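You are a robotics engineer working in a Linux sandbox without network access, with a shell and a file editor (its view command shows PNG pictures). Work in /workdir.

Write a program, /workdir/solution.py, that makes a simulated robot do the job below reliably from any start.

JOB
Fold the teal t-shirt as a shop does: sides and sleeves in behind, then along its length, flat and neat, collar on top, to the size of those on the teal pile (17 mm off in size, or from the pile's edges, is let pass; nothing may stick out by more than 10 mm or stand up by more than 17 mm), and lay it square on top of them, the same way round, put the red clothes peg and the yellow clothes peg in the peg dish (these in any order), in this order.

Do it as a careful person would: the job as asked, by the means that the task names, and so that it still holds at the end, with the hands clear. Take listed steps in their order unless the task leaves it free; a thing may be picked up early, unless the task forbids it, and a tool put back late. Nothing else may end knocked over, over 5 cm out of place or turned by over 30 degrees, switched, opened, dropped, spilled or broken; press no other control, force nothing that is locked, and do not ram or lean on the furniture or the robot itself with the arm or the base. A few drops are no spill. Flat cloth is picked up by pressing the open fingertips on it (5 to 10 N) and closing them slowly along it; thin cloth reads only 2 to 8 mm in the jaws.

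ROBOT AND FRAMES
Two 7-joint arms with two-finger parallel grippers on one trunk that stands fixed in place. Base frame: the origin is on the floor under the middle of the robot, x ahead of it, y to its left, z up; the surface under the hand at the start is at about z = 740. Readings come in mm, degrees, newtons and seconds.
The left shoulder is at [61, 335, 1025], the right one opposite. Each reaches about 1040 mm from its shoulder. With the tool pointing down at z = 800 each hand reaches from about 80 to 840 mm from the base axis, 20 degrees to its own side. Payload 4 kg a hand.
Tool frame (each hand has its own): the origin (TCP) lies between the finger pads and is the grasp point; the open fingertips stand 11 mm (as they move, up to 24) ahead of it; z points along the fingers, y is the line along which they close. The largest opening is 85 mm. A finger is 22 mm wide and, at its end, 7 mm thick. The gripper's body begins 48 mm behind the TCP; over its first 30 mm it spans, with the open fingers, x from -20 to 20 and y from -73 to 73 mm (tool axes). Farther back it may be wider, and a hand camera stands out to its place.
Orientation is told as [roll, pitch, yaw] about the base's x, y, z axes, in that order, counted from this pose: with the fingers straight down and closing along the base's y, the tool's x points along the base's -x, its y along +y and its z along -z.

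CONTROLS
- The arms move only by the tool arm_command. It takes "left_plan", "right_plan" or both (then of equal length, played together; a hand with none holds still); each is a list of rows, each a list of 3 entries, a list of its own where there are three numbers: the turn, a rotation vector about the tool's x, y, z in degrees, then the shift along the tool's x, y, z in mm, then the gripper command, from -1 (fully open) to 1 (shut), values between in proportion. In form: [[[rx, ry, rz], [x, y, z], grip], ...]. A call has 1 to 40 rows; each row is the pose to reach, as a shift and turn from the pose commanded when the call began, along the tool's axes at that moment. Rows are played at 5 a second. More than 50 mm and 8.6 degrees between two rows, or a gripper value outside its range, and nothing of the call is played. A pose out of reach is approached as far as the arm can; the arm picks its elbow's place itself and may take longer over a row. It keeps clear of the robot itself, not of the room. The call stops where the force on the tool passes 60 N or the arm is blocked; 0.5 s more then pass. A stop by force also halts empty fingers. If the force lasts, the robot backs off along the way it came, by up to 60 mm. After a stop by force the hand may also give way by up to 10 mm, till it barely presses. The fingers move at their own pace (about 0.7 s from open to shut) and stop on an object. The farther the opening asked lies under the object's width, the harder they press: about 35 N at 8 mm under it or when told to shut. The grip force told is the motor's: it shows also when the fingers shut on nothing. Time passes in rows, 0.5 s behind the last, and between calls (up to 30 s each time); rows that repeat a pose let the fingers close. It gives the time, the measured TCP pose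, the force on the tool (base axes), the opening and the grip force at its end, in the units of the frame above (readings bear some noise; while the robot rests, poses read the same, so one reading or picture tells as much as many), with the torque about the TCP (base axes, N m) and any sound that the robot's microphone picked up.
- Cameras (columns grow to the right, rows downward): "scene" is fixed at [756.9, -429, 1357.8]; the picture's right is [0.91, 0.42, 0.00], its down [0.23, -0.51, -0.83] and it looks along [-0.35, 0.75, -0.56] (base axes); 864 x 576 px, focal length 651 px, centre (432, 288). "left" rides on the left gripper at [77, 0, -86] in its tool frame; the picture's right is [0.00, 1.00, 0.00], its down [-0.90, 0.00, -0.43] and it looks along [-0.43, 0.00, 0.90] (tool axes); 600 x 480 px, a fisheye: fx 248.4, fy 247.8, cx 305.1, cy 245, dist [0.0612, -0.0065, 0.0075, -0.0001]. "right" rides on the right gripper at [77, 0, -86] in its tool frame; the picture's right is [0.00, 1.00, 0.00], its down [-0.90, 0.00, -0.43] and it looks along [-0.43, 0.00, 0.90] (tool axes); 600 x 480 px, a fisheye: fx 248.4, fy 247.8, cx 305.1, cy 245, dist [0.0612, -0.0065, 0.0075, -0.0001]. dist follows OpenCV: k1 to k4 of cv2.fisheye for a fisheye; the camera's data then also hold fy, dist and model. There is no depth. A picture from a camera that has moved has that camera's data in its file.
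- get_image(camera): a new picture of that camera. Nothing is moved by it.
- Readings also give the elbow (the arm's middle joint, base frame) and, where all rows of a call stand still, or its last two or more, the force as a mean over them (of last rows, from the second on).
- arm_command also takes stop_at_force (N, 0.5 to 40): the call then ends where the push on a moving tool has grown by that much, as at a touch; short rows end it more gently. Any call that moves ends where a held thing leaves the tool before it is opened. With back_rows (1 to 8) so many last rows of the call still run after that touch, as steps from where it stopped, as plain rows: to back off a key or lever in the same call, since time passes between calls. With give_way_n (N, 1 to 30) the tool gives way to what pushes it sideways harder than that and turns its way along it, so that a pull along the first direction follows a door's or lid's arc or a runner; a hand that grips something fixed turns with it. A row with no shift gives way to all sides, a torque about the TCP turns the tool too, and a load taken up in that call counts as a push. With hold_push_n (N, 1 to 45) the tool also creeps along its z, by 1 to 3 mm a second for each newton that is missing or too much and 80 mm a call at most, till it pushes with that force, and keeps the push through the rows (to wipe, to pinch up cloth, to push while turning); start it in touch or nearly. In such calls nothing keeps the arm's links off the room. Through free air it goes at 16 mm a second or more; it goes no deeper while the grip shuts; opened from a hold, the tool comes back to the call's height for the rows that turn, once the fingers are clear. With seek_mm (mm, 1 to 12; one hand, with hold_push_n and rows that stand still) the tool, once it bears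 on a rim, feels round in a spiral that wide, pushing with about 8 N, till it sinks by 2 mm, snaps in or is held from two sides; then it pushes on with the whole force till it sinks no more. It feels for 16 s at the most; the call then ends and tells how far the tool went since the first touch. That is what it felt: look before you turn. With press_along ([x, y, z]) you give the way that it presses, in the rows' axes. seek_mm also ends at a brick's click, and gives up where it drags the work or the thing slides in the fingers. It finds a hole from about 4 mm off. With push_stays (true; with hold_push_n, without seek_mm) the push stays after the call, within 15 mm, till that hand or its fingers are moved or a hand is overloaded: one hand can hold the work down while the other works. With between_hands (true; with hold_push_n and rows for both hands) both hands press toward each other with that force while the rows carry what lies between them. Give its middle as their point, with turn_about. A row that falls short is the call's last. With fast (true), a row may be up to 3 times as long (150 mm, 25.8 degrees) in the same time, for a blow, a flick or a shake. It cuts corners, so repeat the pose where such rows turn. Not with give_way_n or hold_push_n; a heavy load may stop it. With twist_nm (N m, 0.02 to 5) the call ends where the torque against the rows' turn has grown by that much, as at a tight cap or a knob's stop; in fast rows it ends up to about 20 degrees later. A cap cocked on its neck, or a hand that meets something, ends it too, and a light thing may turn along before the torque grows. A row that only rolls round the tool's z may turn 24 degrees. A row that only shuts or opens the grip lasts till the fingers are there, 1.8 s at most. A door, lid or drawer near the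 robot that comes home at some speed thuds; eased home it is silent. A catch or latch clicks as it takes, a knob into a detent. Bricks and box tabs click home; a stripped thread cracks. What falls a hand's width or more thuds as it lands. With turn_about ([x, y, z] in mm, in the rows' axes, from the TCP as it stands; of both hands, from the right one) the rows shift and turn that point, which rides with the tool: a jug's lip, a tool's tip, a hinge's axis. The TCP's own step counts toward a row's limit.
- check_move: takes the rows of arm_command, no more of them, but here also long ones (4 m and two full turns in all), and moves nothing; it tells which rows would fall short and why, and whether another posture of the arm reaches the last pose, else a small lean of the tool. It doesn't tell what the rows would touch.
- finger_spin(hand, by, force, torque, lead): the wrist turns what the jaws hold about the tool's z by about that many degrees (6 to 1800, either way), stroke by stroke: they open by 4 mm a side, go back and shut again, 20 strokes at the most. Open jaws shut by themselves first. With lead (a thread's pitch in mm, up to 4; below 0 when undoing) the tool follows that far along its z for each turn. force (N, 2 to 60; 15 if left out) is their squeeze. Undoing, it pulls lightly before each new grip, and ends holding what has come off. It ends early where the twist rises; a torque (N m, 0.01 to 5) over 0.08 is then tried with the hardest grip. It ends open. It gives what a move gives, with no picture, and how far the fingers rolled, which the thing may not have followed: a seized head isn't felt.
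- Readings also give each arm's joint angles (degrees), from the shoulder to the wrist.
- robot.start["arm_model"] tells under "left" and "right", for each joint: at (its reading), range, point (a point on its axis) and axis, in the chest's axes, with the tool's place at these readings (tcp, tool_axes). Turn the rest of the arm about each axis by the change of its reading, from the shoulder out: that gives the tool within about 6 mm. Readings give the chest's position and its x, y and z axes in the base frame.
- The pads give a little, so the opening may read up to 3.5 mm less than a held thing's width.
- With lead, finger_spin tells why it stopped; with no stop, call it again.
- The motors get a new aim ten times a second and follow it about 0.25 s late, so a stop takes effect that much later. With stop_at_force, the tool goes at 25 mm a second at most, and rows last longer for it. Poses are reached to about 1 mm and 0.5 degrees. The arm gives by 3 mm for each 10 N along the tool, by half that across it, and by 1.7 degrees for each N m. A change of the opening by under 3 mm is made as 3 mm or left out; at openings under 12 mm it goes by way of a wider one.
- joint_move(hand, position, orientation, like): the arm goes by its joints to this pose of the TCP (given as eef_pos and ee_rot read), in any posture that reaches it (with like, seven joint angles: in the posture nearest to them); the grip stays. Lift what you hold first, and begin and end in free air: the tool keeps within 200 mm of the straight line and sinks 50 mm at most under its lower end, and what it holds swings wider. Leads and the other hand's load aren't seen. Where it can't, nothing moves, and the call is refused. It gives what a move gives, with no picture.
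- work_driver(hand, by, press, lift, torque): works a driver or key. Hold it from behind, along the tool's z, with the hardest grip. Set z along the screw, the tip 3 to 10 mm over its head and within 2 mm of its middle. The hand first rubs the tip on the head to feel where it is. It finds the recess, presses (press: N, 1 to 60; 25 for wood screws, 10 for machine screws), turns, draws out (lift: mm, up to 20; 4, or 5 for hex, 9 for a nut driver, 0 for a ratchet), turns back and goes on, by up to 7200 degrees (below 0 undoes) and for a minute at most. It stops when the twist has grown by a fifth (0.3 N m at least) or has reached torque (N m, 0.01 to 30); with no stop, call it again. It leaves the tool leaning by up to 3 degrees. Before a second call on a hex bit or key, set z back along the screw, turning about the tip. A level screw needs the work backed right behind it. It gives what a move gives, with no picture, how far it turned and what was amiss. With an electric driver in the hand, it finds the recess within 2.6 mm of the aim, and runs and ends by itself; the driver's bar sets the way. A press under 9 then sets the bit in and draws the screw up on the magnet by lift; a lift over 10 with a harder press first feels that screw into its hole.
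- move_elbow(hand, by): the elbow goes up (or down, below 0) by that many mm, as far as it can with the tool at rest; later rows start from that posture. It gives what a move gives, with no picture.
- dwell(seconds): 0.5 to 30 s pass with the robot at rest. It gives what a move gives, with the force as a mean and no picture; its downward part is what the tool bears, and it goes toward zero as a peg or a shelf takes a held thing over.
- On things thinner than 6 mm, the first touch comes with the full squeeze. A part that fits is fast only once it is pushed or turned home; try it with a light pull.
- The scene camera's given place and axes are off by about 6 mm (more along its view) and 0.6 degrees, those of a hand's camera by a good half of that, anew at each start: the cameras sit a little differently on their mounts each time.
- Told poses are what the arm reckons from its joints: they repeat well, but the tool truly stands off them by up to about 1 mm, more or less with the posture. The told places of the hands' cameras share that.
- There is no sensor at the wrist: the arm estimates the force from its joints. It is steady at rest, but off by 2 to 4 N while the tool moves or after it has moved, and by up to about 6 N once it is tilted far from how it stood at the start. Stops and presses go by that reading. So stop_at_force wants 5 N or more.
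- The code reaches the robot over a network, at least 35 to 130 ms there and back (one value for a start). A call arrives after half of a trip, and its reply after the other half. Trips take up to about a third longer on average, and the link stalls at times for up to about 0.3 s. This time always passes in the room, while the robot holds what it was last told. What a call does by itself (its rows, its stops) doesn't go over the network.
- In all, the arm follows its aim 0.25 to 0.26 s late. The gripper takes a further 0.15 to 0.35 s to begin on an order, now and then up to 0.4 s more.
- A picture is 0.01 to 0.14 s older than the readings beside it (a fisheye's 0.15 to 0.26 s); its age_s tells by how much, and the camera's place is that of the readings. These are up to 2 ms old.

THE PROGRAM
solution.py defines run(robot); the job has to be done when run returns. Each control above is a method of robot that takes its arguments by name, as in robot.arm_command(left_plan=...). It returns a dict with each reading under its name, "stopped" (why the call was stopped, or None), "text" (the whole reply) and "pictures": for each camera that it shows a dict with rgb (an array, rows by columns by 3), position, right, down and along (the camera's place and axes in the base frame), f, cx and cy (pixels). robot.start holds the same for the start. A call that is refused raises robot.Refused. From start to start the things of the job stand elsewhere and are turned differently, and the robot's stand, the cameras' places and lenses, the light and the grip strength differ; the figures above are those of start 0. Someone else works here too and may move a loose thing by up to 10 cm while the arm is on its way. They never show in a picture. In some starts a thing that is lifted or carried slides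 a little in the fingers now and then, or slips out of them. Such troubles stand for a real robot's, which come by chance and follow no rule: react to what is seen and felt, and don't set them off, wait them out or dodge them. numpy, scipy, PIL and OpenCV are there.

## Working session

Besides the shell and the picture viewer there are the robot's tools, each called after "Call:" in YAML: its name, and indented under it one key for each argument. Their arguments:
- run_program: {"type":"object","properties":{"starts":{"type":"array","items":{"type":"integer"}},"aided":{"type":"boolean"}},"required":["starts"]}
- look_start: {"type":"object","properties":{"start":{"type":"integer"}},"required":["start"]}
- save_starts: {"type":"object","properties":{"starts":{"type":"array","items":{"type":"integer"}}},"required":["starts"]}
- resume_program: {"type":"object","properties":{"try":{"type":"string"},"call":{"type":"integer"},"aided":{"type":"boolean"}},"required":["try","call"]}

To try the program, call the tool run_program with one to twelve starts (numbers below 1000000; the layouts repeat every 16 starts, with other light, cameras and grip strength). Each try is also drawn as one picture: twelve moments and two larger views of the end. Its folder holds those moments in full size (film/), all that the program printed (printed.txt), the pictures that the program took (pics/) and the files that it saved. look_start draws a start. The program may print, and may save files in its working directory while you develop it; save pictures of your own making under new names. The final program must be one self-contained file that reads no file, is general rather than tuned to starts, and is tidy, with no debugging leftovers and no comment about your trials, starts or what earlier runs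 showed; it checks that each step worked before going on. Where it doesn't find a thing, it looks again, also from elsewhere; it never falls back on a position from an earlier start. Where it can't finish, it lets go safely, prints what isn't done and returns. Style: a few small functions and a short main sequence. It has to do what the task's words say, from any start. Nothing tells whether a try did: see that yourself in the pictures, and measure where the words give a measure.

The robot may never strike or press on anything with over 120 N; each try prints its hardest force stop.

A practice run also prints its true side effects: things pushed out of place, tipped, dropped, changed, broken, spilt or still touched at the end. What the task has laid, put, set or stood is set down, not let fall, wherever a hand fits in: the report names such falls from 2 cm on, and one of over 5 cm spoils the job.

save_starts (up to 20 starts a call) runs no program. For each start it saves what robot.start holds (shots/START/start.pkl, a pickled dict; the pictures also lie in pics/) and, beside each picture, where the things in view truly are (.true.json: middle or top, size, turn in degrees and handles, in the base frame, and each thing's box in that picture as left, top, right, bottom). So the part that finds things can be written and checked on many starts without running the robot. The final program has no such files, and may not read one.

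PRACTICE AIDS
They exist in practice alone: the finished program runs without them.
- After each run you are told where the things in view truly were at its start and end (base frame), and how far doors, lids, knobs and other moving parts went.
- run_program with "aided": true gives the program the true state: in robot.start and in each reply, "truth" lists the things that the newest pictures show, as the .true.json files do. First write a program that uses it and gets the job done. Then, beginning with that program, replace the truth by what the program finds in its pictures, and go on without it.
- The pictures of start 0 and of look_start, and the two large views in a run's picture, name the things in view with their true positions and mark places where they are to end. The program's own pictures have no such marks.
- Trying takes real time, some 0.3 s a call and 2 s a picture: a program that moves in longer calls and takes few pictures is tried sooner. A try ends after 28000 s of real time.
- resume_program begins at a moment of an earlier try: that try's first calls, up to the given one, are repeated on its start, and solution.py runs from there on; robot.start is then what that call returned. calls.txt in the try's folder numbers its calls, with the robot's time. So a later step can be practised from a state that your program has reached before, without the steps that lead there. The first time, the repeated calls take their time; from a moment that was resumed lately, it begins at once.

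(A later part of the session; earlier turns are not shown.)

Call:
run_program:
  starts: [146,115,116,154,158,133,108,111,123,137,113,151]
  aided: true

```text
start 146: the program ran to its end; ended at 235 s after 99 calls; force stops 1, the hardest at 73 N; side effects: none; picture: runs/044_start146/film.png
truly, at the start (base frame, mm): teal t-shirt middle [566.0, 77.0, 766.0], its own corners (two of the hem, then the upper outer ends) [[585.0, 78.0, 741.0], [531.0, 117.0, 741.0], [497.0, 142.0, 745.0], [656.0, 36.0, 741.0]], the middle of its top edge [520.0, 182.0, 741.0], 24% lying open; clothes peg middle [453.0, 376.0, 747.0], turned 45.0 degrees; dish top [643.0, 417.0, 747.0], turned -53.0 degrees; clothes peg middle [417.0, 499.0, 747.0], turned 130.0 degrees; peg dish middle [643.0, 417.0, 761.0], turned -53.0 degrees
truly, at the end (base frame, mm): teal t-shirt middle [526.0, 68.0, 746.0], its own corners (two of the hem, then the upper outer ends) [[747.0, 201.0, 742.0], [733.0, 0.0, 761.0], [409.0, 2.0, 755.0], [421.0, 216.0, 741.0]], the middle of its top edge [331.0, 25.0, 742.0], 70% lying open; clothes peg middle [453.0, 376.0, 747.0], turned 45.0 degrees; dish top [642.0, 417.0, 747.0], turned -53.0 degrees; clothes peg middle [641.0, 431.0, 754.0], turned -178.0 degrees; peg dish middle [642.0, 417.0, 761.0], turned -53.0 degrees; folded teal t-shirt middle [667.0, -279.0, 792.0], turned -92.0 degrees; folded teal t-shirt middle [673.0, -276.0, 771.0], turned -91.0 degrees; folded teal t-shirt middle [667.0, -284.0, 750.0], turned -94.0 degrees
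Not done: an arm could not get where it had to
Not done: an arm could not get where it had to

start 115: the program ran to its end; ended at 254 s after 116 calls; force stops 0; side effects: none; picture: runs/044_start115/film.png
truly, at the start (base frame, mm): teal t-shirt middle [543.0, -102.0, 766.0], its own corners (two of the hem, then the upper outer ends) [[562.0, -107.0, 741.0], [521.0, -54.0, 741.0], [494.0, -21.0, 745.0], [618.0, -167.0, 741.0]], the middle of its top edge [528.0, 12.0, 741.0], 24% lying open; clothes peg middle [462.0, 229.0, 747.0], turned 34.0 degrees; dish top [624.0, 329.0, 747.0], turned -124.0 degrees; clothes peg middle [328.0, 382.0, 747.0], turned -129.0 degrees; peg dish middle [624.0, 329.0, 761.0], turned -124.0 degrees
truly, at the end (base frame, mm): teal t-shirt middle [527.0, 20.0, 746.0], its own corners (two of the hem, then the upper outer ends) [[756.0, 146.0, 742.0], [746.0, -26.0, 757.0], [433.0, -42.0, 756.0], [396.0, 160.0, 748.0]], the middle of its top edge [332.0, -13.0, 742.0], 71% lying open; clothes peg middle [460.0, 322.0, 747.0], turned 0.0 degrees; dish top [624.0, 329.0, 747.0], turned -124.0 degrees; clothes peg middle [328.0, 382.0, 747.0], turned -129.0 degrees; peg dish middle [624.0, 329.0, 761.0], turned -124.0 degrees
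Not done: an arm could not get where it had to
Not done: an arm could not get where it had to
Not done: an arm could not get where it had to
Not done: an arm could not get where it had to

start 116: the program ran to its end; ended at 382 s after 166 calls; force stops 0; side effects: none; picture: runs/044_start116/film.png
truly, at the start (base frame, mm): teal t-shirt middle [549.0, -172.0, 766.0], its own corners (two of the hem, then the upper outer ends) [[568.0, -171.0, 741.0], [516.0, -130.0, 741.0], [483.0, -104.0, 745.0], [638.0, -216.0, 741.0]], the middle of its top edge [507.0, -65.0, 741.0], 24% lying open; clothes peg middle [395.0, 103.0, 747.0], turned 13.0 degrees; dish top [608.0, 227.0, 747.0], turned -107.0 degrees; clothes peg middle [408.0, 193.0, 747.0], turned 41.0 degrees; peg dish middle [608.0, 227.0, 761.0], turned -107.0 degrees
truly, at the end (base frame, mm): teal t-shirt middle [545.0, -47.0, 746.0], its own corners (two of the hem, then the upper outer ends) [[759.0, 101.0, 747.0], [764.0, -86.0, 755.0], [423.0, -67.0, 749.0], [411.0, 144.0, 752.0]], the middle of its top edge [347.0, -84.0, 742.0], 76% lying open; clothes peg middle [609.0, 209.0, 754.0], turned 1.0 degrees; dish top [609.0, 224.0, 747.0], turned -108.0 degrees; clothes peg middle [609.0, 237.0, 754.0], turned -2.0 degrees; folded teal t-shirt middle [444.0, -521.0, 792.0], turned -103.0 degrees; folded teal t-shirt middle [449.0, -524.0, 771.0], turned -102.0 degrees; folded teal t-shirt middle [442.0, -527.0, 750.0], turned -104.0 degrees; peg dish middle [609.0, 224.0, 761.0], turned -108.0 degrees
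Not done: an arm could not get where it had to

start 154: the program ran to its end; ended at 291 s after 125 calls; force stops 2, the hardest at 78 N; side effects: none; picture: runs/044_start154/film.png
truly, at the start (base frame, mm): teal t-shirt middle [579.0, -41.0, 766.0], its own corners (two of the hem, then the upper outer ends) [[595.0, -52.0, 741.0], [576.0, 12.0, 741.0], [563.0, 52.0, 745.0], [626.0, -128.0, 741.0]], the middle of its top edge [606.0, 71.0, 741.0], 24% lying open; clothes peg middle [487.0, 287.0, 747.0], turned -90.0 degrees; dish top [666.0, 311.0, 747.0], turned -88.0 degrees; clothes peg middle [424.0, 460.0, 747.0], turned -66.0 degrees; peg dish middle [666.0, 311.0, 761.0], turned -88.0 degrees
truly, at the end (base frame, mm): teal t-shirt middle [538.0, 18.0, 746.0], its own corners (two of the hem, then the upper outer ends) [[767.0, 137.0, 742.0], [740.0, -38.0, 758.0], [395.0, -40.0, 755.0], [409.0, 159.0, 746.0]], the middle of its top edge [344.0, -9.0, 742.0], 71% lying open; clothes peg middle [488.0, 322.0, 747.0], turned -1.0 degrees; dish top [666.0, 311.0, 747.0], turned -88.0 degrees; clothes peg middle [662.0, 318.0, 754.0], turned 1.0 degrees; folded teal t-shirt middle [629.0, -504.0, 792.0], turned -88.0 degrees; folded teal t-shirt middle [636.0, -496.0, 771.0], turned -87.0 degrees; folded teal t-shirt middle [631.0, -505.0, 750.0], turned -89.0 degrees; peg dish middle [666.0, 311.0, 761.0], turned -88.0 degrees
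Not done: an arm could not get where it had to
Not done: an arm could not get where it had to

start 158: the program ran to its end; ended at 474 s after 192 calls; force stops 0; side effects: none; picture: runs/044_start158/film.png
truly, at the start (base frame, mm): teal t-shirt middle [531.0, -285.0, 766.0], its own corners (two of the hem, then the upper outer ends) [[549.0, -290.0, 741.0], [510.0, -236.0, 741.0], [484.0, -203.0, 745.0], [604.0, -351.0, 741.0]], the middle of its top edge [518.0, -171.0, 741.0], 24% lying open; clothes peg middle [537.0, -11.0, 747.0], turned -150.0 degrees; dish top [623.0, 127.0, 747.0], turned -55.0 degrees; clothes peg middle [300.0, 87.0, 747.0], turned 128.0 degrees; peg dish middle [623.0, 127.0, 761.0], turned -55.0 degrees
truly, at the end (base frame, mm): teal t-shirt middle [541.0, -121.0, 746.0], its own corners (two of the hem, then the upper outer ends) [[771.0, -6.0, 755.0], [751.0, -188.0, 756.0], [414.0, -113.0, 753.0], [470.0, 29.0, 741.0]], the middle of its top edge [341.0, -134.0, 742.0], 73% lying open; clothes peg middle [625.0, 106.0, 754.0], turned 180.0 degrees; dish top [623.0, 123.0, 747.0], turned -55.0 degrees; clothes peg middle [624.0, 137.0, 754.0], turned -180.0 degrees; folded teal t-shirt middle [488.0, -633.0, 792.0], turned -94.0 degrees; folded teal t-shirt middle [494.0, -631.0, 771.0], turned -93.0 degrees; folded teal t-shirt middle [488.0, -639.0, 750.0], turned -96.0 degrees
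Not done: an arm could not get where it had to

start 133: the program ran to its end; ended at 271 s after 128 calls; force stops 1, the hardest at 66 N; side effects: none; picture: runs/044_start133/film.png
truly, at the start (base frame, mm): teal t-shirt middle [416.0, 34.0, 766.0], its own corners (two of the hem, then the upper outer ends) [[433.0, 27.0, 741.0], [403.0, 86.0, 741.0], [384.0, 123.0, 745.0], [478.0, -43.0, 741.0]], the middle of its top edge [423.0, 149.0, 741.0], 24% lying open; clothes peg middle [282.0, 321.0, 747.0], turned 61.0 degrees; dish top [422.0, 362.0, 747.0], turned -57.0 degrees; clothes peg middle [311.0, 523.0, 747.0], turned -28.0 degrees; peg dish middle [422.0, 362.0, 761.0], turned -57.0 degrees
truly, at the end (base frame, mm): teal t-shirt middle [525.0, 76.0, 746.0], its own corners (two of the hem, then the upper outer ends) [[726.0, 222.0, 744.0], [742.0, 44.0, 762.0], [428.0, 23.0, 755.0], [407.0, 199.0, 741.0]], the middle of its top edge [335.0, 18.0, 742.0], 70% lying open; clothes peg middle [420.0, 343.0, 754.0], turned -1.0 degrees; dish top [422.0, 359.0, 747.0], turned -57.0 degrees; clothes peg middle [421.0, 374.0, 754.0], turned 0.0 degrees; folded teal t-shirt middle [426.0, -366.0, 792.0], turned -113.0 degrees; folded teal t-shirt middle [431.0, -362.0, 771.0], turned -112.0 degrees; peg dish middle [422.0, 359.0, 761.0], turned -57.0 degrees; folded teal t-shirt middle [423.0, -357.0, 750.0], turned -117.0 degrees
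Not done: an arm could not get where it had to

start 108: the program ran to its end; ended at 512 s after 197 calls; force stops 0; side effects: none; picture: runs/044_start108/film.png
truly, at the start (base frame, mm): teal t-shirt middle [581.0, -142.0, 766.0], its own corners (two of the hem, then the upper outer ends) [[597.0, -152.0, 741.0], [575.0, -89.0, 741.0], [560.0, -50.0, 745.0], [632.0, -227.0, 741.0]], the middle of its top edge [602.0, -29.0, 741.0], 24% lying open; clothes peg middle [403.0, 134.0, 747.0], turned -125.0 degrees; dish top [653.0, 126.0, 747.0], turned -107.0 degrees; clothes peg middle [373.0, 359.0, 747.0], turned -178.0 degrees; peg dish middle [653.0, 126.0, 761.0], turned -107.0 degrees
truly, at the end (base frame, mm): teal t-shirt middle [542.0, -125.0, 745.0], its own corners (two of the hem, then the upper outer ends) [[741.0, 20.0, 766.0], [752.0, -264.0, 754.0], [422.0, -350.0, 749.0], [414.0, 56.0, 752.0]], the middle of its top edge [342.0, -118.0, 742.0], 93% lying open; clothes peg middle [654.0, 108.0, 754.0], turned 179.0 degrees; dish top [652.0, 125.0, 747.0], turned -107.0 degrees; clothes peg middle [651.0, 138.0, 754.0], turned -176.0 degrees; folded teal t-shirt middle [595.0, -442.0, 792.0], turned -66.0 degrees; folded teal t-shirt middle [598.0, -440.0, 771.0], turned -65.0 degrees; folded teal t-shirt middle [596.0, -446.0, 750.0], turned -68.0 degrees
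Not done: an arm could not get where it had to

start 111: the program ran to its end; ended at 384 s after 171 calls; force stops 0; side effects: none; picture: runs/044_start111/film.png
truly, at the start (base frame, mm): teal t-shirt middle [557.0, -162.0, 766.0], its own corners (two of the hem, then the upper outer ends) [[575.0, -168.0, 741.0], [539.0, -112.0, 741.0], [515.0, -76.0, 745.0], [626.0, -233.0, 741.0]], the middle of its top edge [552.0, -47.0, 741.0], 24% lying open; clothes peg middle [390.0, 31.0, 747.0], turned 24.0 degrees; dish top [688.0, 220.0, 747.0], turned -59.0 degrees; clothes peg middle [472.0, 171.0, 747.0], turned -28.0 degrees; peg dish middle [688.0, 220.0, 761.0], turned -59.0 degrees; folded teal t-shirt middle [646.0, -441.0, 792.0], turned -62.0 degrees; folded teal t-shirt middle [648.0, -438.0, 771.0], turned -61.0 degrees
truly, at the end (base frame, mm): teal t-shirt middle [550.0, -79.0, 744.0], its own corners (two of the hem, then the upper outer ends) [[770.0, 78.0, 746.0], [777.0, -219.0, 749.0], [449.0, -302.0, 749.0], [417.0, 116.0, 753.0]], the middle of its top edge [352.0, -85.0, 742.0], 95% lying open; clothes peg middle [687.0, 202.0, 754.0], turned -1.0 degrees; dish top [688.0, 219.0, 747.0], turned -60.0 degrees; clothes peg middle [687.0, 235.0, 754.0], turned -1.0 degrees; folded teal t-shirt middle [646.0, -441.0, 792.0], turned -62.0 degrees; folded teal t-shirt middle [648.0, -438.0, 771.0], turned -61.0 degrees; folded teal t-shirt middle [646.0, -447.0, 750.0], turned -64.0 degrees; peg dish middle [688.0, 219.0, 761.0], turned -60.0 degrees
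Not done: an arm could not get where it had to

start 123: the program ran to its end; ended at 340 s after 129 calls; force stops 0; side effects: none; picture: runs/044_start123/film.png
truly, at the start (base frame, mm): teal t-shirt middle [425.0, -211.0, 766.0], its own corners (two of the hem, then the upper outer ends) [[443.0, -214.0, 741.0], [400.0, -163.0, 741.0], [372.0, -132.0, 745.0], [503.0, -271.0, 741.0]], the middle of its top edge [404.0, -98.0, 741.0], 24% lying open; clothes peg middle [279.0, 66.0, 747.0], turned -66.0 degrees; dish top [484.0, 90.0, 747.0], turned -106.0 degrees; clothes peg middle [384.0, 235.0, 747.0], turned -26.0 degrees; peg dish middle [484.0, 90.0, 761.0], turned -106.0 degrees
truly, at the end (base frame, mm): teal t-shirt middle [546.0, -247.0, 745.0], its own corners (two of the hem, then the upper outer ends) [[760.0, -76.0, 751.0], [770.0, -390.0, 752.0], [439.0, -444.0, 767.0], [428.0, -26.0, 745.0]], the middle of its top edge [346.0, -262.0, 742.0], 96% lying open; clothes peg middle [485.0, 72.0, 754.0], turned 1.0 degrees; dish top [485.0, 87.0, 747.0], turned -107.0 degrees; clothes peg middle [486.0, 100.0, 754.0], turned -2.0 degrees; folded teal t-shirt middle [468.0, -633.0, 792.0], turned -60.0 degrees; folded teal t-shirt middle [469.0, -630.0, 771.0], turned -59.0 degrees
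Not done: an arm could not get where it had to

start 137: the program ran to its end; ended at 542 s after 218 calls; force stops 0; side effects: none; picture: runs/044_start137/film.png
truly, at the start (base frame, mm): teal t-shirt middle [614.0, -313.0, 766.0], its own corners (two of the hem, then the upper outer ends) [[630.0, -324.0, 741.0], [610.0, -260.0, 741.0], [597.0, -220.0, 745.0], [662.0, -400.0, 741.0]], the middle of its top edge [639.0, -201.0, 741.0], 24% lying open; clothes peg middle [472.0, -69.0, 747.0], turned 143.0 degrees; dish top [652.0, 130.0, 747.0], turned -69.0 degrees; clothes peg middle [524.0, 135.0, 747.0], turned -99.0 degrees; peg dish middle [652.0, 130.0, 761.0], turned -69.0 degrees
truly, at the end (base frame, mm): teal t-shirt middle [590.0, -163.0, 744.0], its own corners (two of the hem, then the upper outer ends) [[808.0, -17.0, 748.0], [805.0, -303.0, 754.0], [485.0, -400.0, 745.0], [452.0, 14.0, 757.0]], the middle of its top edge [391.0, -170.0, 744.0], 95% lying open; clothes peg middle [652.0, 107.0, 754.0], turned 178.0 degrees; dish top [652.0, 124.0, 747.0], turned -69.0 degrees; clothes peg middle [652.0, 137.0, 754.0], turned 1.0 degrees; folded teal t-shirt middle [575.0, -643.0, 792.0], turned -114.0 degrees; folded teal t-shirt middle [580.0, -639.0, 771.0], turned -113.0 degrees; folded teal t-shirt middle [572.0, -640.0, 750.0], turned -116.0 degrees
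Not done: the fingers missed the cloth

start 113: the program ran to its end; ended at 425 s after 163 calls; force stops 1, the hardest at 60 N; side effects: none; picture: runs/044_start113/film.png
truly, at the start (base frame, mm): teal t-shirt middle [646.0, -252.0, 766.0], its own corners (two of the hem, then the upper outer ends) [[665.0, -251.0, 741.0], [611.0, -212.0, 741.0], [576.0, -188.0, 745.0], [736.0, -292.0, 741.0]], the middle of its top edge [599.0, -147.0, 741.0], 24% lying open; clothes peg middle [550.0, -60.0, 747.0], turned -25.0 degrees; dish top [741.0, 118.0, 747.0], turned -108.0 degrees; clothes peg middle [525.0, 164.0, 747.0], turned -98.0 degrees; peg dish middle [741.0, 118.0, 761.0], turned -108.0 degrees; folded teal t-shirt middle [616.0, -579.0, 792.0], turned -71.0 degrees
truly, at the end (base frame, mm): teal t-shirt middle [603.0, -161.0, 746.0], its own corners (two of the hem, then the upper outer ends) [[815.0, -18.0, 754.0], [810.0, -214.0, 747.0], [500.0, -179.0, 763.0], [459.0, 1.0, 752.0]], the middle of its top edge [407.0, -205.0, 742.0], 74% lying open; clothes peg middle [741.0, 102.0, 754.0], turned -1.0 degrees; dish top [742.0, 118.0, 747.0], turned -109.0 degrees; clothes peg middle [741.0, 133.0, 754.0], turned -1.0 degrees; folded teal t-shirt middle [616.0, -579.0, 792.0], turned -71.0 degrees; folded teal t-shirt middle [620.0, -574.0, 771.0], turned -70.0 degrees
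Not done: an arm could not get where it had to

start 151: the program ran to its end; ended at 238 s after 118 calls; force stops 0; side effects: none; picture: runs/044_start151/film.png
truly, at the start (base frame, mm): teal t-shirt middle [392.0, 24.0, 766.0], its own corners (two of the hem, then the upper outer ends) [[411.0, 24.0, 741.0], [358.0, 65.0, 741.0], [324.0, 90.0, 745.0], [481.0, -19.0, 741.0]], the middle of its top edge [348.0, 130.0, 741.0], 24% lying open; clothes peg middle [343.0, 257.0, 747.0], turned 159.0 degrees; dish top [588.0, 356.0, 747.0], turned -92.0 degrees; clothes peg middle [329.0, 536.0, 747.0], turned 33.0 degrees; peg dish middle [588.0, 356.0, 761.0], turned -92.0 degrees
truly, at the end (base frame, mm): teal t-shirt middle [528.0, 50.0, 746.0], its own corners (two of the hem, then the upper outer ends) [[756.0, 161.0, 742.0], [742.0, -8.0, 762.0], [443.0, -3.0, 763.0], [434.0, 201.0, 741.0]], the middle of its top edge [328.0, 34.0, 742.0], 72% lying open; clothes peg middle [588.0, 335.0, 754.0], turned -180.0 degrees; dish top [587.0, 352.0, 747.0], turned -93.0 degrees; clothes peg middle [584.0, 365.0, 754.0], turned 1.0 degrees; folded teal t-shirt middle [453.0, -368.0, 792.0], turned -96.0 degrees; folded teal t-shirt middle [452.0, -376.0, 750.0], turned -98.0 degrees; peg dish middle [587.0, 352.0, 761.0], turned -93.0 degrees
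Not done: an arm could not get where it had to
```

```bash
cd /workdir; ls; ls runs | tail -15; cat dev/p/6fold.py
```

```text
__pycache__
dev
pics
runs
shots
solution.py
start0
038_start55
039_start55
040_start55
044_start108
044_start111
044_start113
044_start115
044_start116
044_start123
044_start133
044_start137
044_start146
044_start151
044_start154
044_start158


# ---------------------------------------------------------------- folding

SEAM = [-50, 20]


def see_folds(arms, room, shirt, z):
    """The outline of the partly folded shirt, in the shirt's own frame."""
    return shirt.own(see_shirt(arms, room, shirt.base([-LENGTH / 2 + 30, 0]), z)[1])


def sleeve_tip(own, side):
    sleeve = own[own[:, 0] < -230]
    station = sleeve[side * sleeve[:, 1] > (side * sleeve[:, 1]).max() - 8, 0].mean()
    return np.array([station, edges_between(own, station - 6, station + 6)[int(side > 0)] - side * 15])


def fold_sides(arms, room, shirt, flat):
    """Folds in each side, held at its seam and its sleeve, so that a strip is left that will settle to the pile's width."""
    for hand, other in (HANDS[::-1], HANDS):
        side = SIDE[hand]
        picks = {hand: np.array([-45, edges_between(flat, -50, -40)[int(side > 0)] - side * 13]), other: sleeve_tip(flat, side)}
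        pinch(arms, {h: shirt.base(pick) for h, pick in picks.items()}, {hand: shirt.heading - side * 15, other: shirt.heading}, firm=1, gap=28)
        fold_over(arms, {h: shirt.base([a, side * (room.pile.width + SEAM[0]) - b]) for h, (a, b) in picks.items()}, reach=20)
    return see_folds(arms, room, shirt, TABLE + 8)


def far_edge(own, across):
    """How far ahead an outline reaches at each of these places across it."""
    return np.array([np.median(own[(np.abs(own[:, 1] - b) < 12) & (own[:, 0] > own[:, 0].max() - 45), 0]) for b in across])


def fold_length(arms, room, shirt, own):
    """Brings the hem of the strip over to its collar; gives the outline of the pack."""
    stations = np.arange(own[:, 0].min() + 40, own[:, 0].max() - 25, 25)
    edges = edges_at(own, stations)
    strip = centred(shirt, stations, edges)
    own = strip.own(shirt.base(own))
    hem, neck = far_edge(own, [0])[0], own[:, 0].min()
    if abs(hem - neck - LENGTH) > 30 or np.abs(np.diff(edges) - room.pile.width + 10).max() > 45:
        raise Trouble("the sides did not fold in evenly")
    across = edges_between(own, hem - 25, hem - 8)[::-1] - [11, -11]
    picks = np.c_[far_edge(own, across - [12, -12]) - 15, across]
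    pinch(arms, dict(zip(HANDS, strip.base(picks))),
          {hand: strip.heading - 60 * SIDE[hand] for hand in HANDS}, {hand: 33 * unit(strip.heading - 60 * SIDE[hand]) for hand in HANDS}, firm=2)
    attitudes = {hand: np.r_[180 + strip.heading - 100 * SIDE[hand], -30 * SIDE[hand] * strip.left] for hand in HANDS}
    fold_over(arms, dict(zip(HANDS, strip.base(np.c_[[neck + 48] * 2, across]))), attitudes, rise=0.38, end=28)
    return see_folds(arms, room, shirt, TABLE + 12)


def measure_pack(room, shirt, own):
    """The folded shirt's frame, at the middle of its fold and looking away from its collar, and its width there."""
    end = crowding(own[own[:, 0] > own[:, 0].max() - 60, 0])[0]
    edges = edges_at(own, end + np.arange(-25, -175, -35))
    widths = np.diff(edges).ravel()
    if not (-22 < end - own[:, 0].min() - room.pile.length < 12 and -22 < widths.max() - room.pile.width < 25 and np.ptp(widths) < 32):
        raise Trouble("the folded t-shirt is not of the pile's size")
    across = edges[0].mean() + np.linspace(-0.35, 0.35, 5) * widths[0]
    slope, middle_end = np.polyfit(across - across[2], far_edge(own, across), 1)
    return Frame(shirt.base([middle_end, across[2]]), shirt.heading - np.degrees(slope)), widths[0]


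# ---------------------------------------------------------------- stacking

def slide_pile(arms, room, goal):
    """Pushes the pile sideways to a new frame, low down with both fingertips, and measures it anew."""
    pile, turn = room.pile, goal.heading - room.pile.frame.heading
    ahead, left = Frame(pile.frame.origin, goal.heading - turn / 2).own(goal.origin)
    side, slant = np.sign(left), np.clip(ahead / abs(left), -0.6, 0.6)
    shift = Frame([0, 0], goal.heading - turn / 2).base([slant * abs(left), left])

    def pose(share, off, up, lean):
        frame = Frame(pile.frame.origin + shift * share, pile.frame.heading + turn * share)
        spot = frame.base([-slant * pile.width / 2, -side * (pile.width / 2 + off)])
        return np.r_[spot, TABLE + up + 0.55 * abs(lean @ frame.ahead), 270 + frame.heading, lean, 66, 0]

    wish = pose(0, 40, 40, 16 * side * pile.frame.left)
    lean = arms.route({arms.only("right"): [wish[PLACE]]}, {"right": wish[ATTITUDE]})["right"][0][LEAN]
    arms.travel({"right": np.r_[wish[:2], pile.top + 90]}, {"right": np.r_[wish[YAW], lean]}, 66)
    arms.play({"right": [pose(0, 40, 80, lean)]})
    if arms.play({"right": [pose(0, 40, 9, lean)]}, stop_at_force=12):
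        arms.play({"right": [pose(share, 10, 9, lean) for share in np.linspace(0, 1, 5)]}, stop_at_force=30)
    arms.shift(["right"], [((0, 0, 0), 80), (np.r_[-side * 28 * goal.left, 0], 80)])
    arms.move({"right": [arms.pose["right"][PLACE] + np.r_[-side * 20 * goal.left, 130]]}, {"right": arms.pose["right"][ATTITUDE]})
    room.pile = pile._replace(frame=find_pile(arms, pile.top, goal.origin).frame)


def beyond_reach(frame):
    """How far the far corner of the pile, were it here, lies beyond the left hand's easy reach."""
    return size(frame.base([100, 74]) - SHOULDER["left"][:2]) - 950


def bring_pile_near(arms, room, pack):
    """Slides the pile toward the folded shirt, no farther than it takes for both hands to reach over it."""
    for _ in range(3):
        pile = room.pile
        if beyond_reach(pile.frame) < 0:
            return

        def cost(goal):
            corners = rectangle(goal, pile.length, pile.width)
            cramped = max(pack.own(corners)[:, 1].max() + pile.width / 2 + 50, room.near + 15 - corners[:, 0].min(), 0)
            return size(goal.origin - pile.frame.origin) + 2 * abs(goal.heading - pile.frame.heading) + 20 * max(beyond_reach(goal) + 20, 0) + 30 * cramped

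        goals = [Frame(Frame(pile.frame.origin, pile.frame.heading + turn / 2).base([slant * by, by]), pile.frame.heading + turn)
                 for by in range(25, 400, 5) for slant in (0, -0.2, -0.4) for turn in (0, 0.05 * by, 0.1 * by)]
        slide_pile(arms, room, min(goals, key=cost))


def put_pile_back(arms, room, home):
    for _ in range(3):
        if abs(room.pile.frame.own(home.origin)[1]) > 15:
            slide_pile(arms, room, home)
    if size(room.pile.frame.origin - home.origin) > 40 or abs(room.pile.frame.heading - home.heading) > 20:
        raise Trouble("the pile is not back at its place")


def lay_on_pile(arms, room, pack, width, aim):
    """Takes the pack by its fold, so that it hangs collar down, and draws it onto the pile over the far edge."""
    place, top = Frame(room.pile.frame.base(aim), room.pile.frame.heading), room.pile.top
    spots = {hand: pack.base([-14, SIDE[hand] * (width / 2 - 16)]) for hand in HANDS}
    pinch(arms, spots, dict.fromkeys(HANDS, pack.heading - 90), {"left": -42 * pack.left, "right": 0}, firm=4, gap=44, floor=1)

    def attitudes(frame, tip=0):
        return {"left": np.r_[90 + frame.heading, tip * frame.ahead - 42 * frame.left], "right": np.r_[90 + frame.heading, tip * frame.ahead]}

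    hold = Hold(arms)
    hold.through([(pack.base([-back, 0]), TABLE + up) for back, up in ((24, 60), (54, 130), (104, 200), (134, 270), (134, 310))],
                 attitudes=attitudes(pack), pace=35)
    hold.bring(place.base([130, 0]), top + 250, place.heading, attitudes(place))
    stations = ((150, 215), (150, 175), (140, 145), (105, 135), (60, 125), (20, 105), (-20, 78), (-50, 50), (-72, 26), (-79, 12))
    hold.through([(place.base([ahead, 0]), top + up) for ahead, up in stations], attitudes=attitudes(place, 20), pace=30)
    release(arms, dict.fromkeys(HANDS, -place.ahead), 30)


def pat_flat(arms, room):
    """Presses down the middle of the laid shirt, then its fold."""
    frame, top = room.pile.frame, room.pile.top
    attitude = np.r_[180 + frame.heading, 0, 0]
    spots = [frame.base(spot) for spot in ((25, 0), (-20, 0), (-86, 0), (-86, 58), (-86, -58))]
    arms.travel({arms.only("right"): np.r_[spots[0], top + 90]}, {"right": attitude}, 30)
    arms.play({"right": [np.r_[spot, top + up, attitude, 30, 0] for spot in spots for up in (56, 11, 11, 56)]})


def offset_on_pile(arms, room):
    """How far the laid shirt is from the pile's middle (ahead, left), and whether it lies well."""
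    pile = room.pile
    view = View(arms.look(arms.only("right"), pile.frame.origin, 340), pile.frame.origin, pile.top + 12, 220, 1.0)
    laid = pile_in(view, pile.top)
    if laid is None:
        return np.zeros(2), False
    own = pile.frame.own(view.cloth()[0])
    mark = pile.frame.own(middle(view.print_on(view.cloth()[0])))
    beyond = (np.abs(own).max(0) - [pile.length / 2, pile.width / 2]).max()
    return mark, beyond < 20 and np.abs(mark).max() < 15 and abs(laid.frame.heading - pile.frame.heading) < 7


def take_off_pile(arms, room):
    """Moves the shirt from the pile back to the free part of the table, unless it can be taken there."""
    pile = room.pile
    if not View(arms.look(arms.only("right"), room.centre, 420), room.centre, half=440).cloth(pile):
        pinch(arms, {"right": pile.frame.base([-60, 0])}, gap=44, floor=pile.top - TABLE + 1)
        carry(arms, {"right": [np.r_[pile.frame.origin, pile.top + up] for up in (150, 450)]})
        put_down(arms, room)


def fold_and_stack(arms, room, aim):
    """One go at the shirt; gives its offset on the pile and whether it lies well there."""
    shirt, flat = spread_shirt(arms, room)
    pack, width = measure_pack(room, shirt, fold_length(arms, room, shirt, fold_sides(arms, room, shirt, flat)))
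    room.pile = find_pile(arms, room.pile.top, room.pile.frame.origin)
    home = room.pile.frame
    try:
        bring_pile_near(arms, room, pack)
        lay_on_pile(arms, room, pack, width, aim)
        pat_flat(arms, room)
        return offset_on_pile(arms, room)
    finally:
        put_down(arms, room)
        put_pile_back(arms, room, home)


def stack_shirt(arms, room):
    aim = np.zeros(2)
    for attempt in range(4):
        try:
            if attempt:
                take_off_pile(arms, room)
            offset, good = fold_and_stack(arms, room, aim)
            if good:
                return
            aim = np.clip(aim - offset / 2, -12, 12)
        except Trouble:
            put_down(arms, room)
    raise Trouble("the t-shirt does not lie neatly folded on the pile")
```

```bash
cd /workdir; cat dev/p/0head.py dev/p/1arms.py
```

```text
"""Fold the teal t-shirt, lay it on the teal pile, then put the red and the yellow peg in the dish.

Lengths are in mm and angles in degrees, in the robot's base frame.
"""
from collections import namedtuple

import cv2
import numpy as np
from scipy.optimize import least_squares
from scipy.spatial.transform import Rotation

TABLE = 740.0
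HANDS = ("left", "right")
SIDE = {"left": 1, "right": -1}


class Trouble(Exception):
    """A step did not work out."""


def unit(heading):
    return np.stack([np.cos(np.radians(heading)), np.sin(np.radians(heading))], -1)


def heading_of(v):
    return np.degrees(np.arctan2(v[1], v[0]))


def wrapped(angle, period=360):
    return (angle + period / 2) % period - period / 2


def size(v):
    return np.linalg.norm(v, axis=-1)


class Frame:
    """A place and a heading on the table; its own coordinates run ahead and to the left."""

    def __init__(self, origin, heading):
        self.origin, self.heading = np.array(origin, float), heading
        self.ahead, self.left = unit(heading), unit(heading + 90)

    def base(self, points):
        return self.origin + np.asarray(points) @ [self.ahead, self.left]

    def own(self, points):
        return (np.asarray(points) - self.origin) @ np.transpose([self.ahead, self.left])


# ---------------------------------------------------------------- moving the arms

# A hand's pose: the point held at the fingertips, the yaw, the lean of the fingers toward x and y,
# the opening, and where that point lies across the fingers' width.
PLACE, ATTITUDE, LEAN = slice(0, 3), slice(3, 6), slice(4, 6)
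Z, YAW, GAP, EDGE = 2, 3, 6, 7
DOWN = np.diag([-1.0, 1.0, -1.0])
SHOULDER = {hand: np.array([60.0, 333.0 * SIDE[hand], 1025.0]) for hand in HANDS}
REST = {hand: np.array([440.0, 480.0 * SIDE[hand], 1020.0]) for hand in HANDS}
REST_JOINTS = [-21, 15, 0, 95, 0, 70, 21]
UPPER_ARM, FOREARM, WRIST_TO_TIP = 421.0, 314.0, 333.0
# Balls that enclose a hand and its camera: back from the fingertips, toward the camera, radius.
HAND_BALLS = np.array([[55, 0, 22], [115, 0, 48], [190, 0, 48], [260, 0, 48], [333, 0, 52], [112, 85, 30], [190, 75, 30]])
RADII = np.r_[HAND_BALLS[:, 2], 50, 50, 55]
LEANS = np.array([(x, y) for x in range(-84, 85, 6) for y in range(-84, 85, 6)], float)


def tool_axes(attitude):
    yaw, x, y = np.transpose(attitude)
    lean = Rotation.from_rotvec(np.stack([y, -x, 0 * x], -1), degrees=True)
    return (lean * Rotation.from_rotvec(np.stack([0 * x, 0 * x, yaw], -1), degrees=True)).as_matrix() @ DOWN


def attitude_of(axes, yaw_near):
    lean = unit(heading_of(axes[:, 2])) * np.degrees(np.arccos(np.clip(-axes[2, 2], -1, 1)))
    flat = Rotation.from_rotvec([-lean[1], lean[0], 0], degrees=True).as_matrix() @ axes @ DOWN
    return np.r_[yaw_near + wrapped(heading_of(flat[:, 0]) - yaw_near), lean]


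def tcp_of(pose):
    fingertips = np.sqrt(57.5 ** 2 - (pose[GAP] / 2 - 5.5) ** 2) - 33
    return pose[PLACE] - tool_axes(pose[ATTITUDE]) @ [pose[EDGE], 0, fingertips]


def bearing(hand, place):
    return heading_of(np.asarray(place)[:2] - SHOULDER[hand][:2])


def arm_shapes(hand, place, attitudes):
    """For each attitude: the balls that enclose the arm, and by how much it is beyond its joints' easy range."""
    axes = tool_axes(attitudes)
    balls = place - axes[:, None, :, 2] * HAND_BALLS[:, :1] + axes[:, None, :, 0] * HAND_BALLS[:, 1:2]
    wrist = place - axes[:, :, 2] * WRIST_TO_TIP
    span = size(wrist - SHOULDER[hand])[:, None]
    along = (wrist - SHOULDER[hand]) / span
    up = [0, 0, 1] - along * along[:, 2:]
    bend = np.arccos(np.clip((span ** 2 + FOREARM ** 2 - UPPER_ARM ** 2) / (2 * span * FOREARM), -1, 1))
    up /= size(up)[:, None]
    forearm, under = np.cos(bend) * along - np.sin(bend) * up, -np.sin(bend) * along - np.cos(bend) * up
    wrist_bend, wrist_droop = (np.degrees(np.arccos(np.clip((way * axes[:, :, 2]).sum(1), -1, 1))) for way in (forearm, under))
    strain = np.max([0 * wrist_bend, span[:, 0] - 706, 300 - span[:, 0], 3 * (wrist_bend - 106), 2 * (wrist_droop - 76)], 0)
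    arm = wrist[:, None] - forearm[:, None] * FOREARM * np.array([[1 / 3], [2 / 3], [1]])
    return np.concatenate([balls, arm], 1), strain


class Arms:
    """Both arms, moved by the points at their fingertips; the hands lean as reach and room demand."""

    def __init__(self, robot):
        self.robot, self.reading, self.pose = robot, robot.start, {}
        self.room, self.camera_offset = None, {hand: np.zeros(3) for hand in HANDS}
        for hand in HANDS:
            roll = SIDE[hand] * self.reading[hand + "_joint angles"][6]
            self.pose[hand] = np.array([0, 0, 0, 180 - roll + bearing(hand, self.reading[hand + "_eef_pos"]), 0, 0, self.opening(hand), 0])
            self.take_reading(hand)

    def opening(self, hand):
        return min(85.0, self.reading[hand + "_grip_width"])

    def holds(self, hand):
        return self.pose[hand][GAP] == 0 and self.opening(hand) > 0.6

    def take_reading(self, hand):
        pose = self.pose[hand]
        axes = Rotation.from_euler("xyz", self.reading[hand + "_ee_rot"], degrees=True).as_matrix() @ DOWN
        pose[ATTITUDE] = attitude_of(axes, pose[YAW])
        pose[PLACE] += self.reading[hand + "_eef_pos"] - tcp_of(pose)

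    def play(self, paths, pace=45, **options):
        """Runs through a list of poses for each hand; False if the arms were stopped or fell short."""
        rows, last = [], {hand: self.pose[hand] for hand in paths}
        for poses in zip(*paths.values()):
            goal = dict(zip(paths, poses))
            steps = max(max(size(tcp_of(goal[h]) - tcp_of(last[h])) / pace, 1,
                            (abs(goal[h][YAW] - last[h][YAW]) + size(goal[h][LEAN] - last[h][LEAN])) / 8.2) for h in paths)
            for t in np.linspace(0, 1, int(np.ceil(steps)) + 1)[1:]:
                rows.append({h: last[h] + (goal[h] - last[h]) * t for h in paths})
            last = goal
        return all(self.send(rows[i:i + 40], **options) for i in range(0, len(rows), 40))

    def send(self, rows, **options):
        plans = {}
        for hand in rows[0]:
            origin, axes = tcp_of(self.pose[hand]), tool_axes(self.pose[hand][ATTITUDE])
            plans[hand + "_plan"] = [[Rotation.from_matrix(axes.T @ tool_axes(row[hand][ATTITUDE])).as_rotvec(degrees=True).tolist(),
                                      (axes.T @ (tcp_of(row[hand]) - origin)).tolist(),
                                      float(np.clip(1 - row[hand][GAP] / 42.5, -1, 1))] for row in rows]
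        self.reading = self.robot.arm_command(**plans, **options)
        arrived = not self.reading["stopped"]
        for hand, pose in rows[-1].items():
            arrived &= size(tcp_of(pose) - self.reading[hand + "_eef_pos"]) < 9 + 0.5 * size(self.reading[hand + "_force"])
        for hand, pose in rows[-1].items():
            if arrived:
                self.pose[hand] = pose.copy()
            else:
                self.pose[hand][YAW] = (self.pose[hand][YAW] + pose[YAW]) / 2
                self.pose[hand][GAP] = max(self.pose[hand][GAP], pose[GAP])
                self.take_reading(hand)
        return arrived

    def choose(self, places, choices):
        """Picks for each hand the cheapest of its (attitudes, costs) that reaches its place and keeps clear."""
        shapes, costs = {}, {}
        for hand in HANDS:
            attitudes, cost = choices.get(hand, (self.pose[hand][None, ATTITUDE], 0))
            shapes[hand], strain = arm_shapes(hand, places.get(hand, self.pose[hand][PLACE]), attitudes)
            free = self.room.distance(shapes[hand]) if self.room else shapes[hand][..., 2] - TABLE
            costs[hand] = cost + 60 * strain ** 2 + 30 * np.maximum(RADII + 6 - free, 0).max(1) ** 2
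        best = {hand: np.argmin(costs[hand]) for hand in HANDS}
        for weight in (0.02, 0.1, 0.5, 3, 3):
            for hand, other in (HANDS, HANDS[::-1]):
                apart = size(shapes[hand][:, :, None] - shapes[other][best[other]]) - RADII[:, None] - RADII
                best[hand] = np.argmin(costs[hand] + weight * np.maximum(95 - apart.min((1, 2)), 0) ** 2)
        return {hand: choices[hand][0][best[hand]] for hand in choices}

    def route(self, ways, attitudes=None, gap=None):
        """Poses along a list of places for each hand, turning evenly toward the wished attitudes."""
        paths = {hand: [] for hand in ways}
        count = len(next(iter(ways.values())))
        for k in range(count):
            choices = {}
            for hand in ways:
                now = self.pose[hand][ATTITUDE]
                wish = now + (np.array((attitudes or {}).get(hand, [now[0], 0, 0])) - now) * (k + 1) / count
                choices[hand] = (wish + np.c_[0 * LEANS[:, 0], LEANS], size(LEANS) ** 2)
            places = {hand: np.array(ways[hand][k], float) for hand in ways}
            for hand, attitude in self.choose(places, choices).items():
                paths[hand].append(np.r_[places[hand], attitude, self.pose[hand][GAP] if gap is None else gap, self.pose[hand][EDGE]])
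        return paths

    def move(self, ways, attitudes=None, gap=None, **options):
        return self.play(self.route(ways, attitudes, gap), **options)

    def travel(self, places, attitudes=None, gap=None):
        """Takes empty hands to their places, high above the things on the table."""
        ways = {}
        for hand, place in places.items():
            start = np.maximum(self.pose[hand][PLACE], [-np.inf, -np.inf, TABLE + 110])
            ways[hand] = np.linspace(start, np.maximum(place, [-np.inf, -np.inf, TABLE + 110]), 4)
        if not (self.move(ways, attitudes, gap) or self.move({hand: way[-1:] for hand, way in ways.items()}, attitudes, gap)):
            raise Trouble("an arm could not get where it had to")

    def shift(self, hands, steps, **options):
        """Steps of (shift, gap) from where the hands are, without turning them."""
        return self.play({hand: [np.r_[self.pose[hand][PLACE] + shift, self.pose[hand][ATTITUDE], gap, self.pose[hand][EDGE]]
                                 for shift, gap in steps] for hand in hands}, **options)

    def rest(self, *hands):
        """Draws hands back to their own sides, out of the other's way and view."""
        for hand in filter(self.twisted, hands):
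            self.untwist(hand)
        places = {hand: REST[hand] for hand in hands if size(REST[hand] - self.pose[hand][PLACE]) > 30}
        if places:
            self.travel(places, {hand: [180, 0, 0] for hand in places})

    def twisted(self, hand):
        """Whether the shoulder or the wrist has turned over, which leaves the joints little range."""
        joints = np.array(self.reading[hand + "_joint angles"])
        return not self.holds(hand) and (np.abs(joints[[0, 2, 4]]).max() > 95 or joints[[1, 5]].min() < 0)

    def untwist(self, hand):
        if self.pose[hand][Z] < REST[hand][Z] - 30:
            self.move({hand: [np.r_[self.pose[hand][:2], REST[hand][Z]]]})
        try:
            self.reading = self.robot.joint_move(hand=hand, position=REST[hand].tolist(), orientation=[0, 0, 180], like=REST_JOINTS)
        except self.robot.Refused:
            return
        self.pose[hand][YAW] = 180
        self.take_reading(hand)

    def only(self, hand):
        """Clears the way for one hand."""
        self.rest(*(other for other in HANDS if other != hand or self.twisted(hand)))
        return hand

    def look(self, hand, spot, height=350, yaw=180):
        """A picture from above a spot."""
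        self.travel({hand: np.r_[spot - unit(yaw - 180) * 100, TABLE + height]}, {hand: [yaw, 0, 0]}, None if self.holds(hand) else 85)
        return self.picture(hand)

    def picture(self, hand):
        picture = dict(self.robot.get_image(camera=hand)["pictures"][hand])
        picture["position"] = picture["position"] + tool_axes(self.pose[hand][ATTITUDE]) @ self.camera_offset[hand]
        return picture
```

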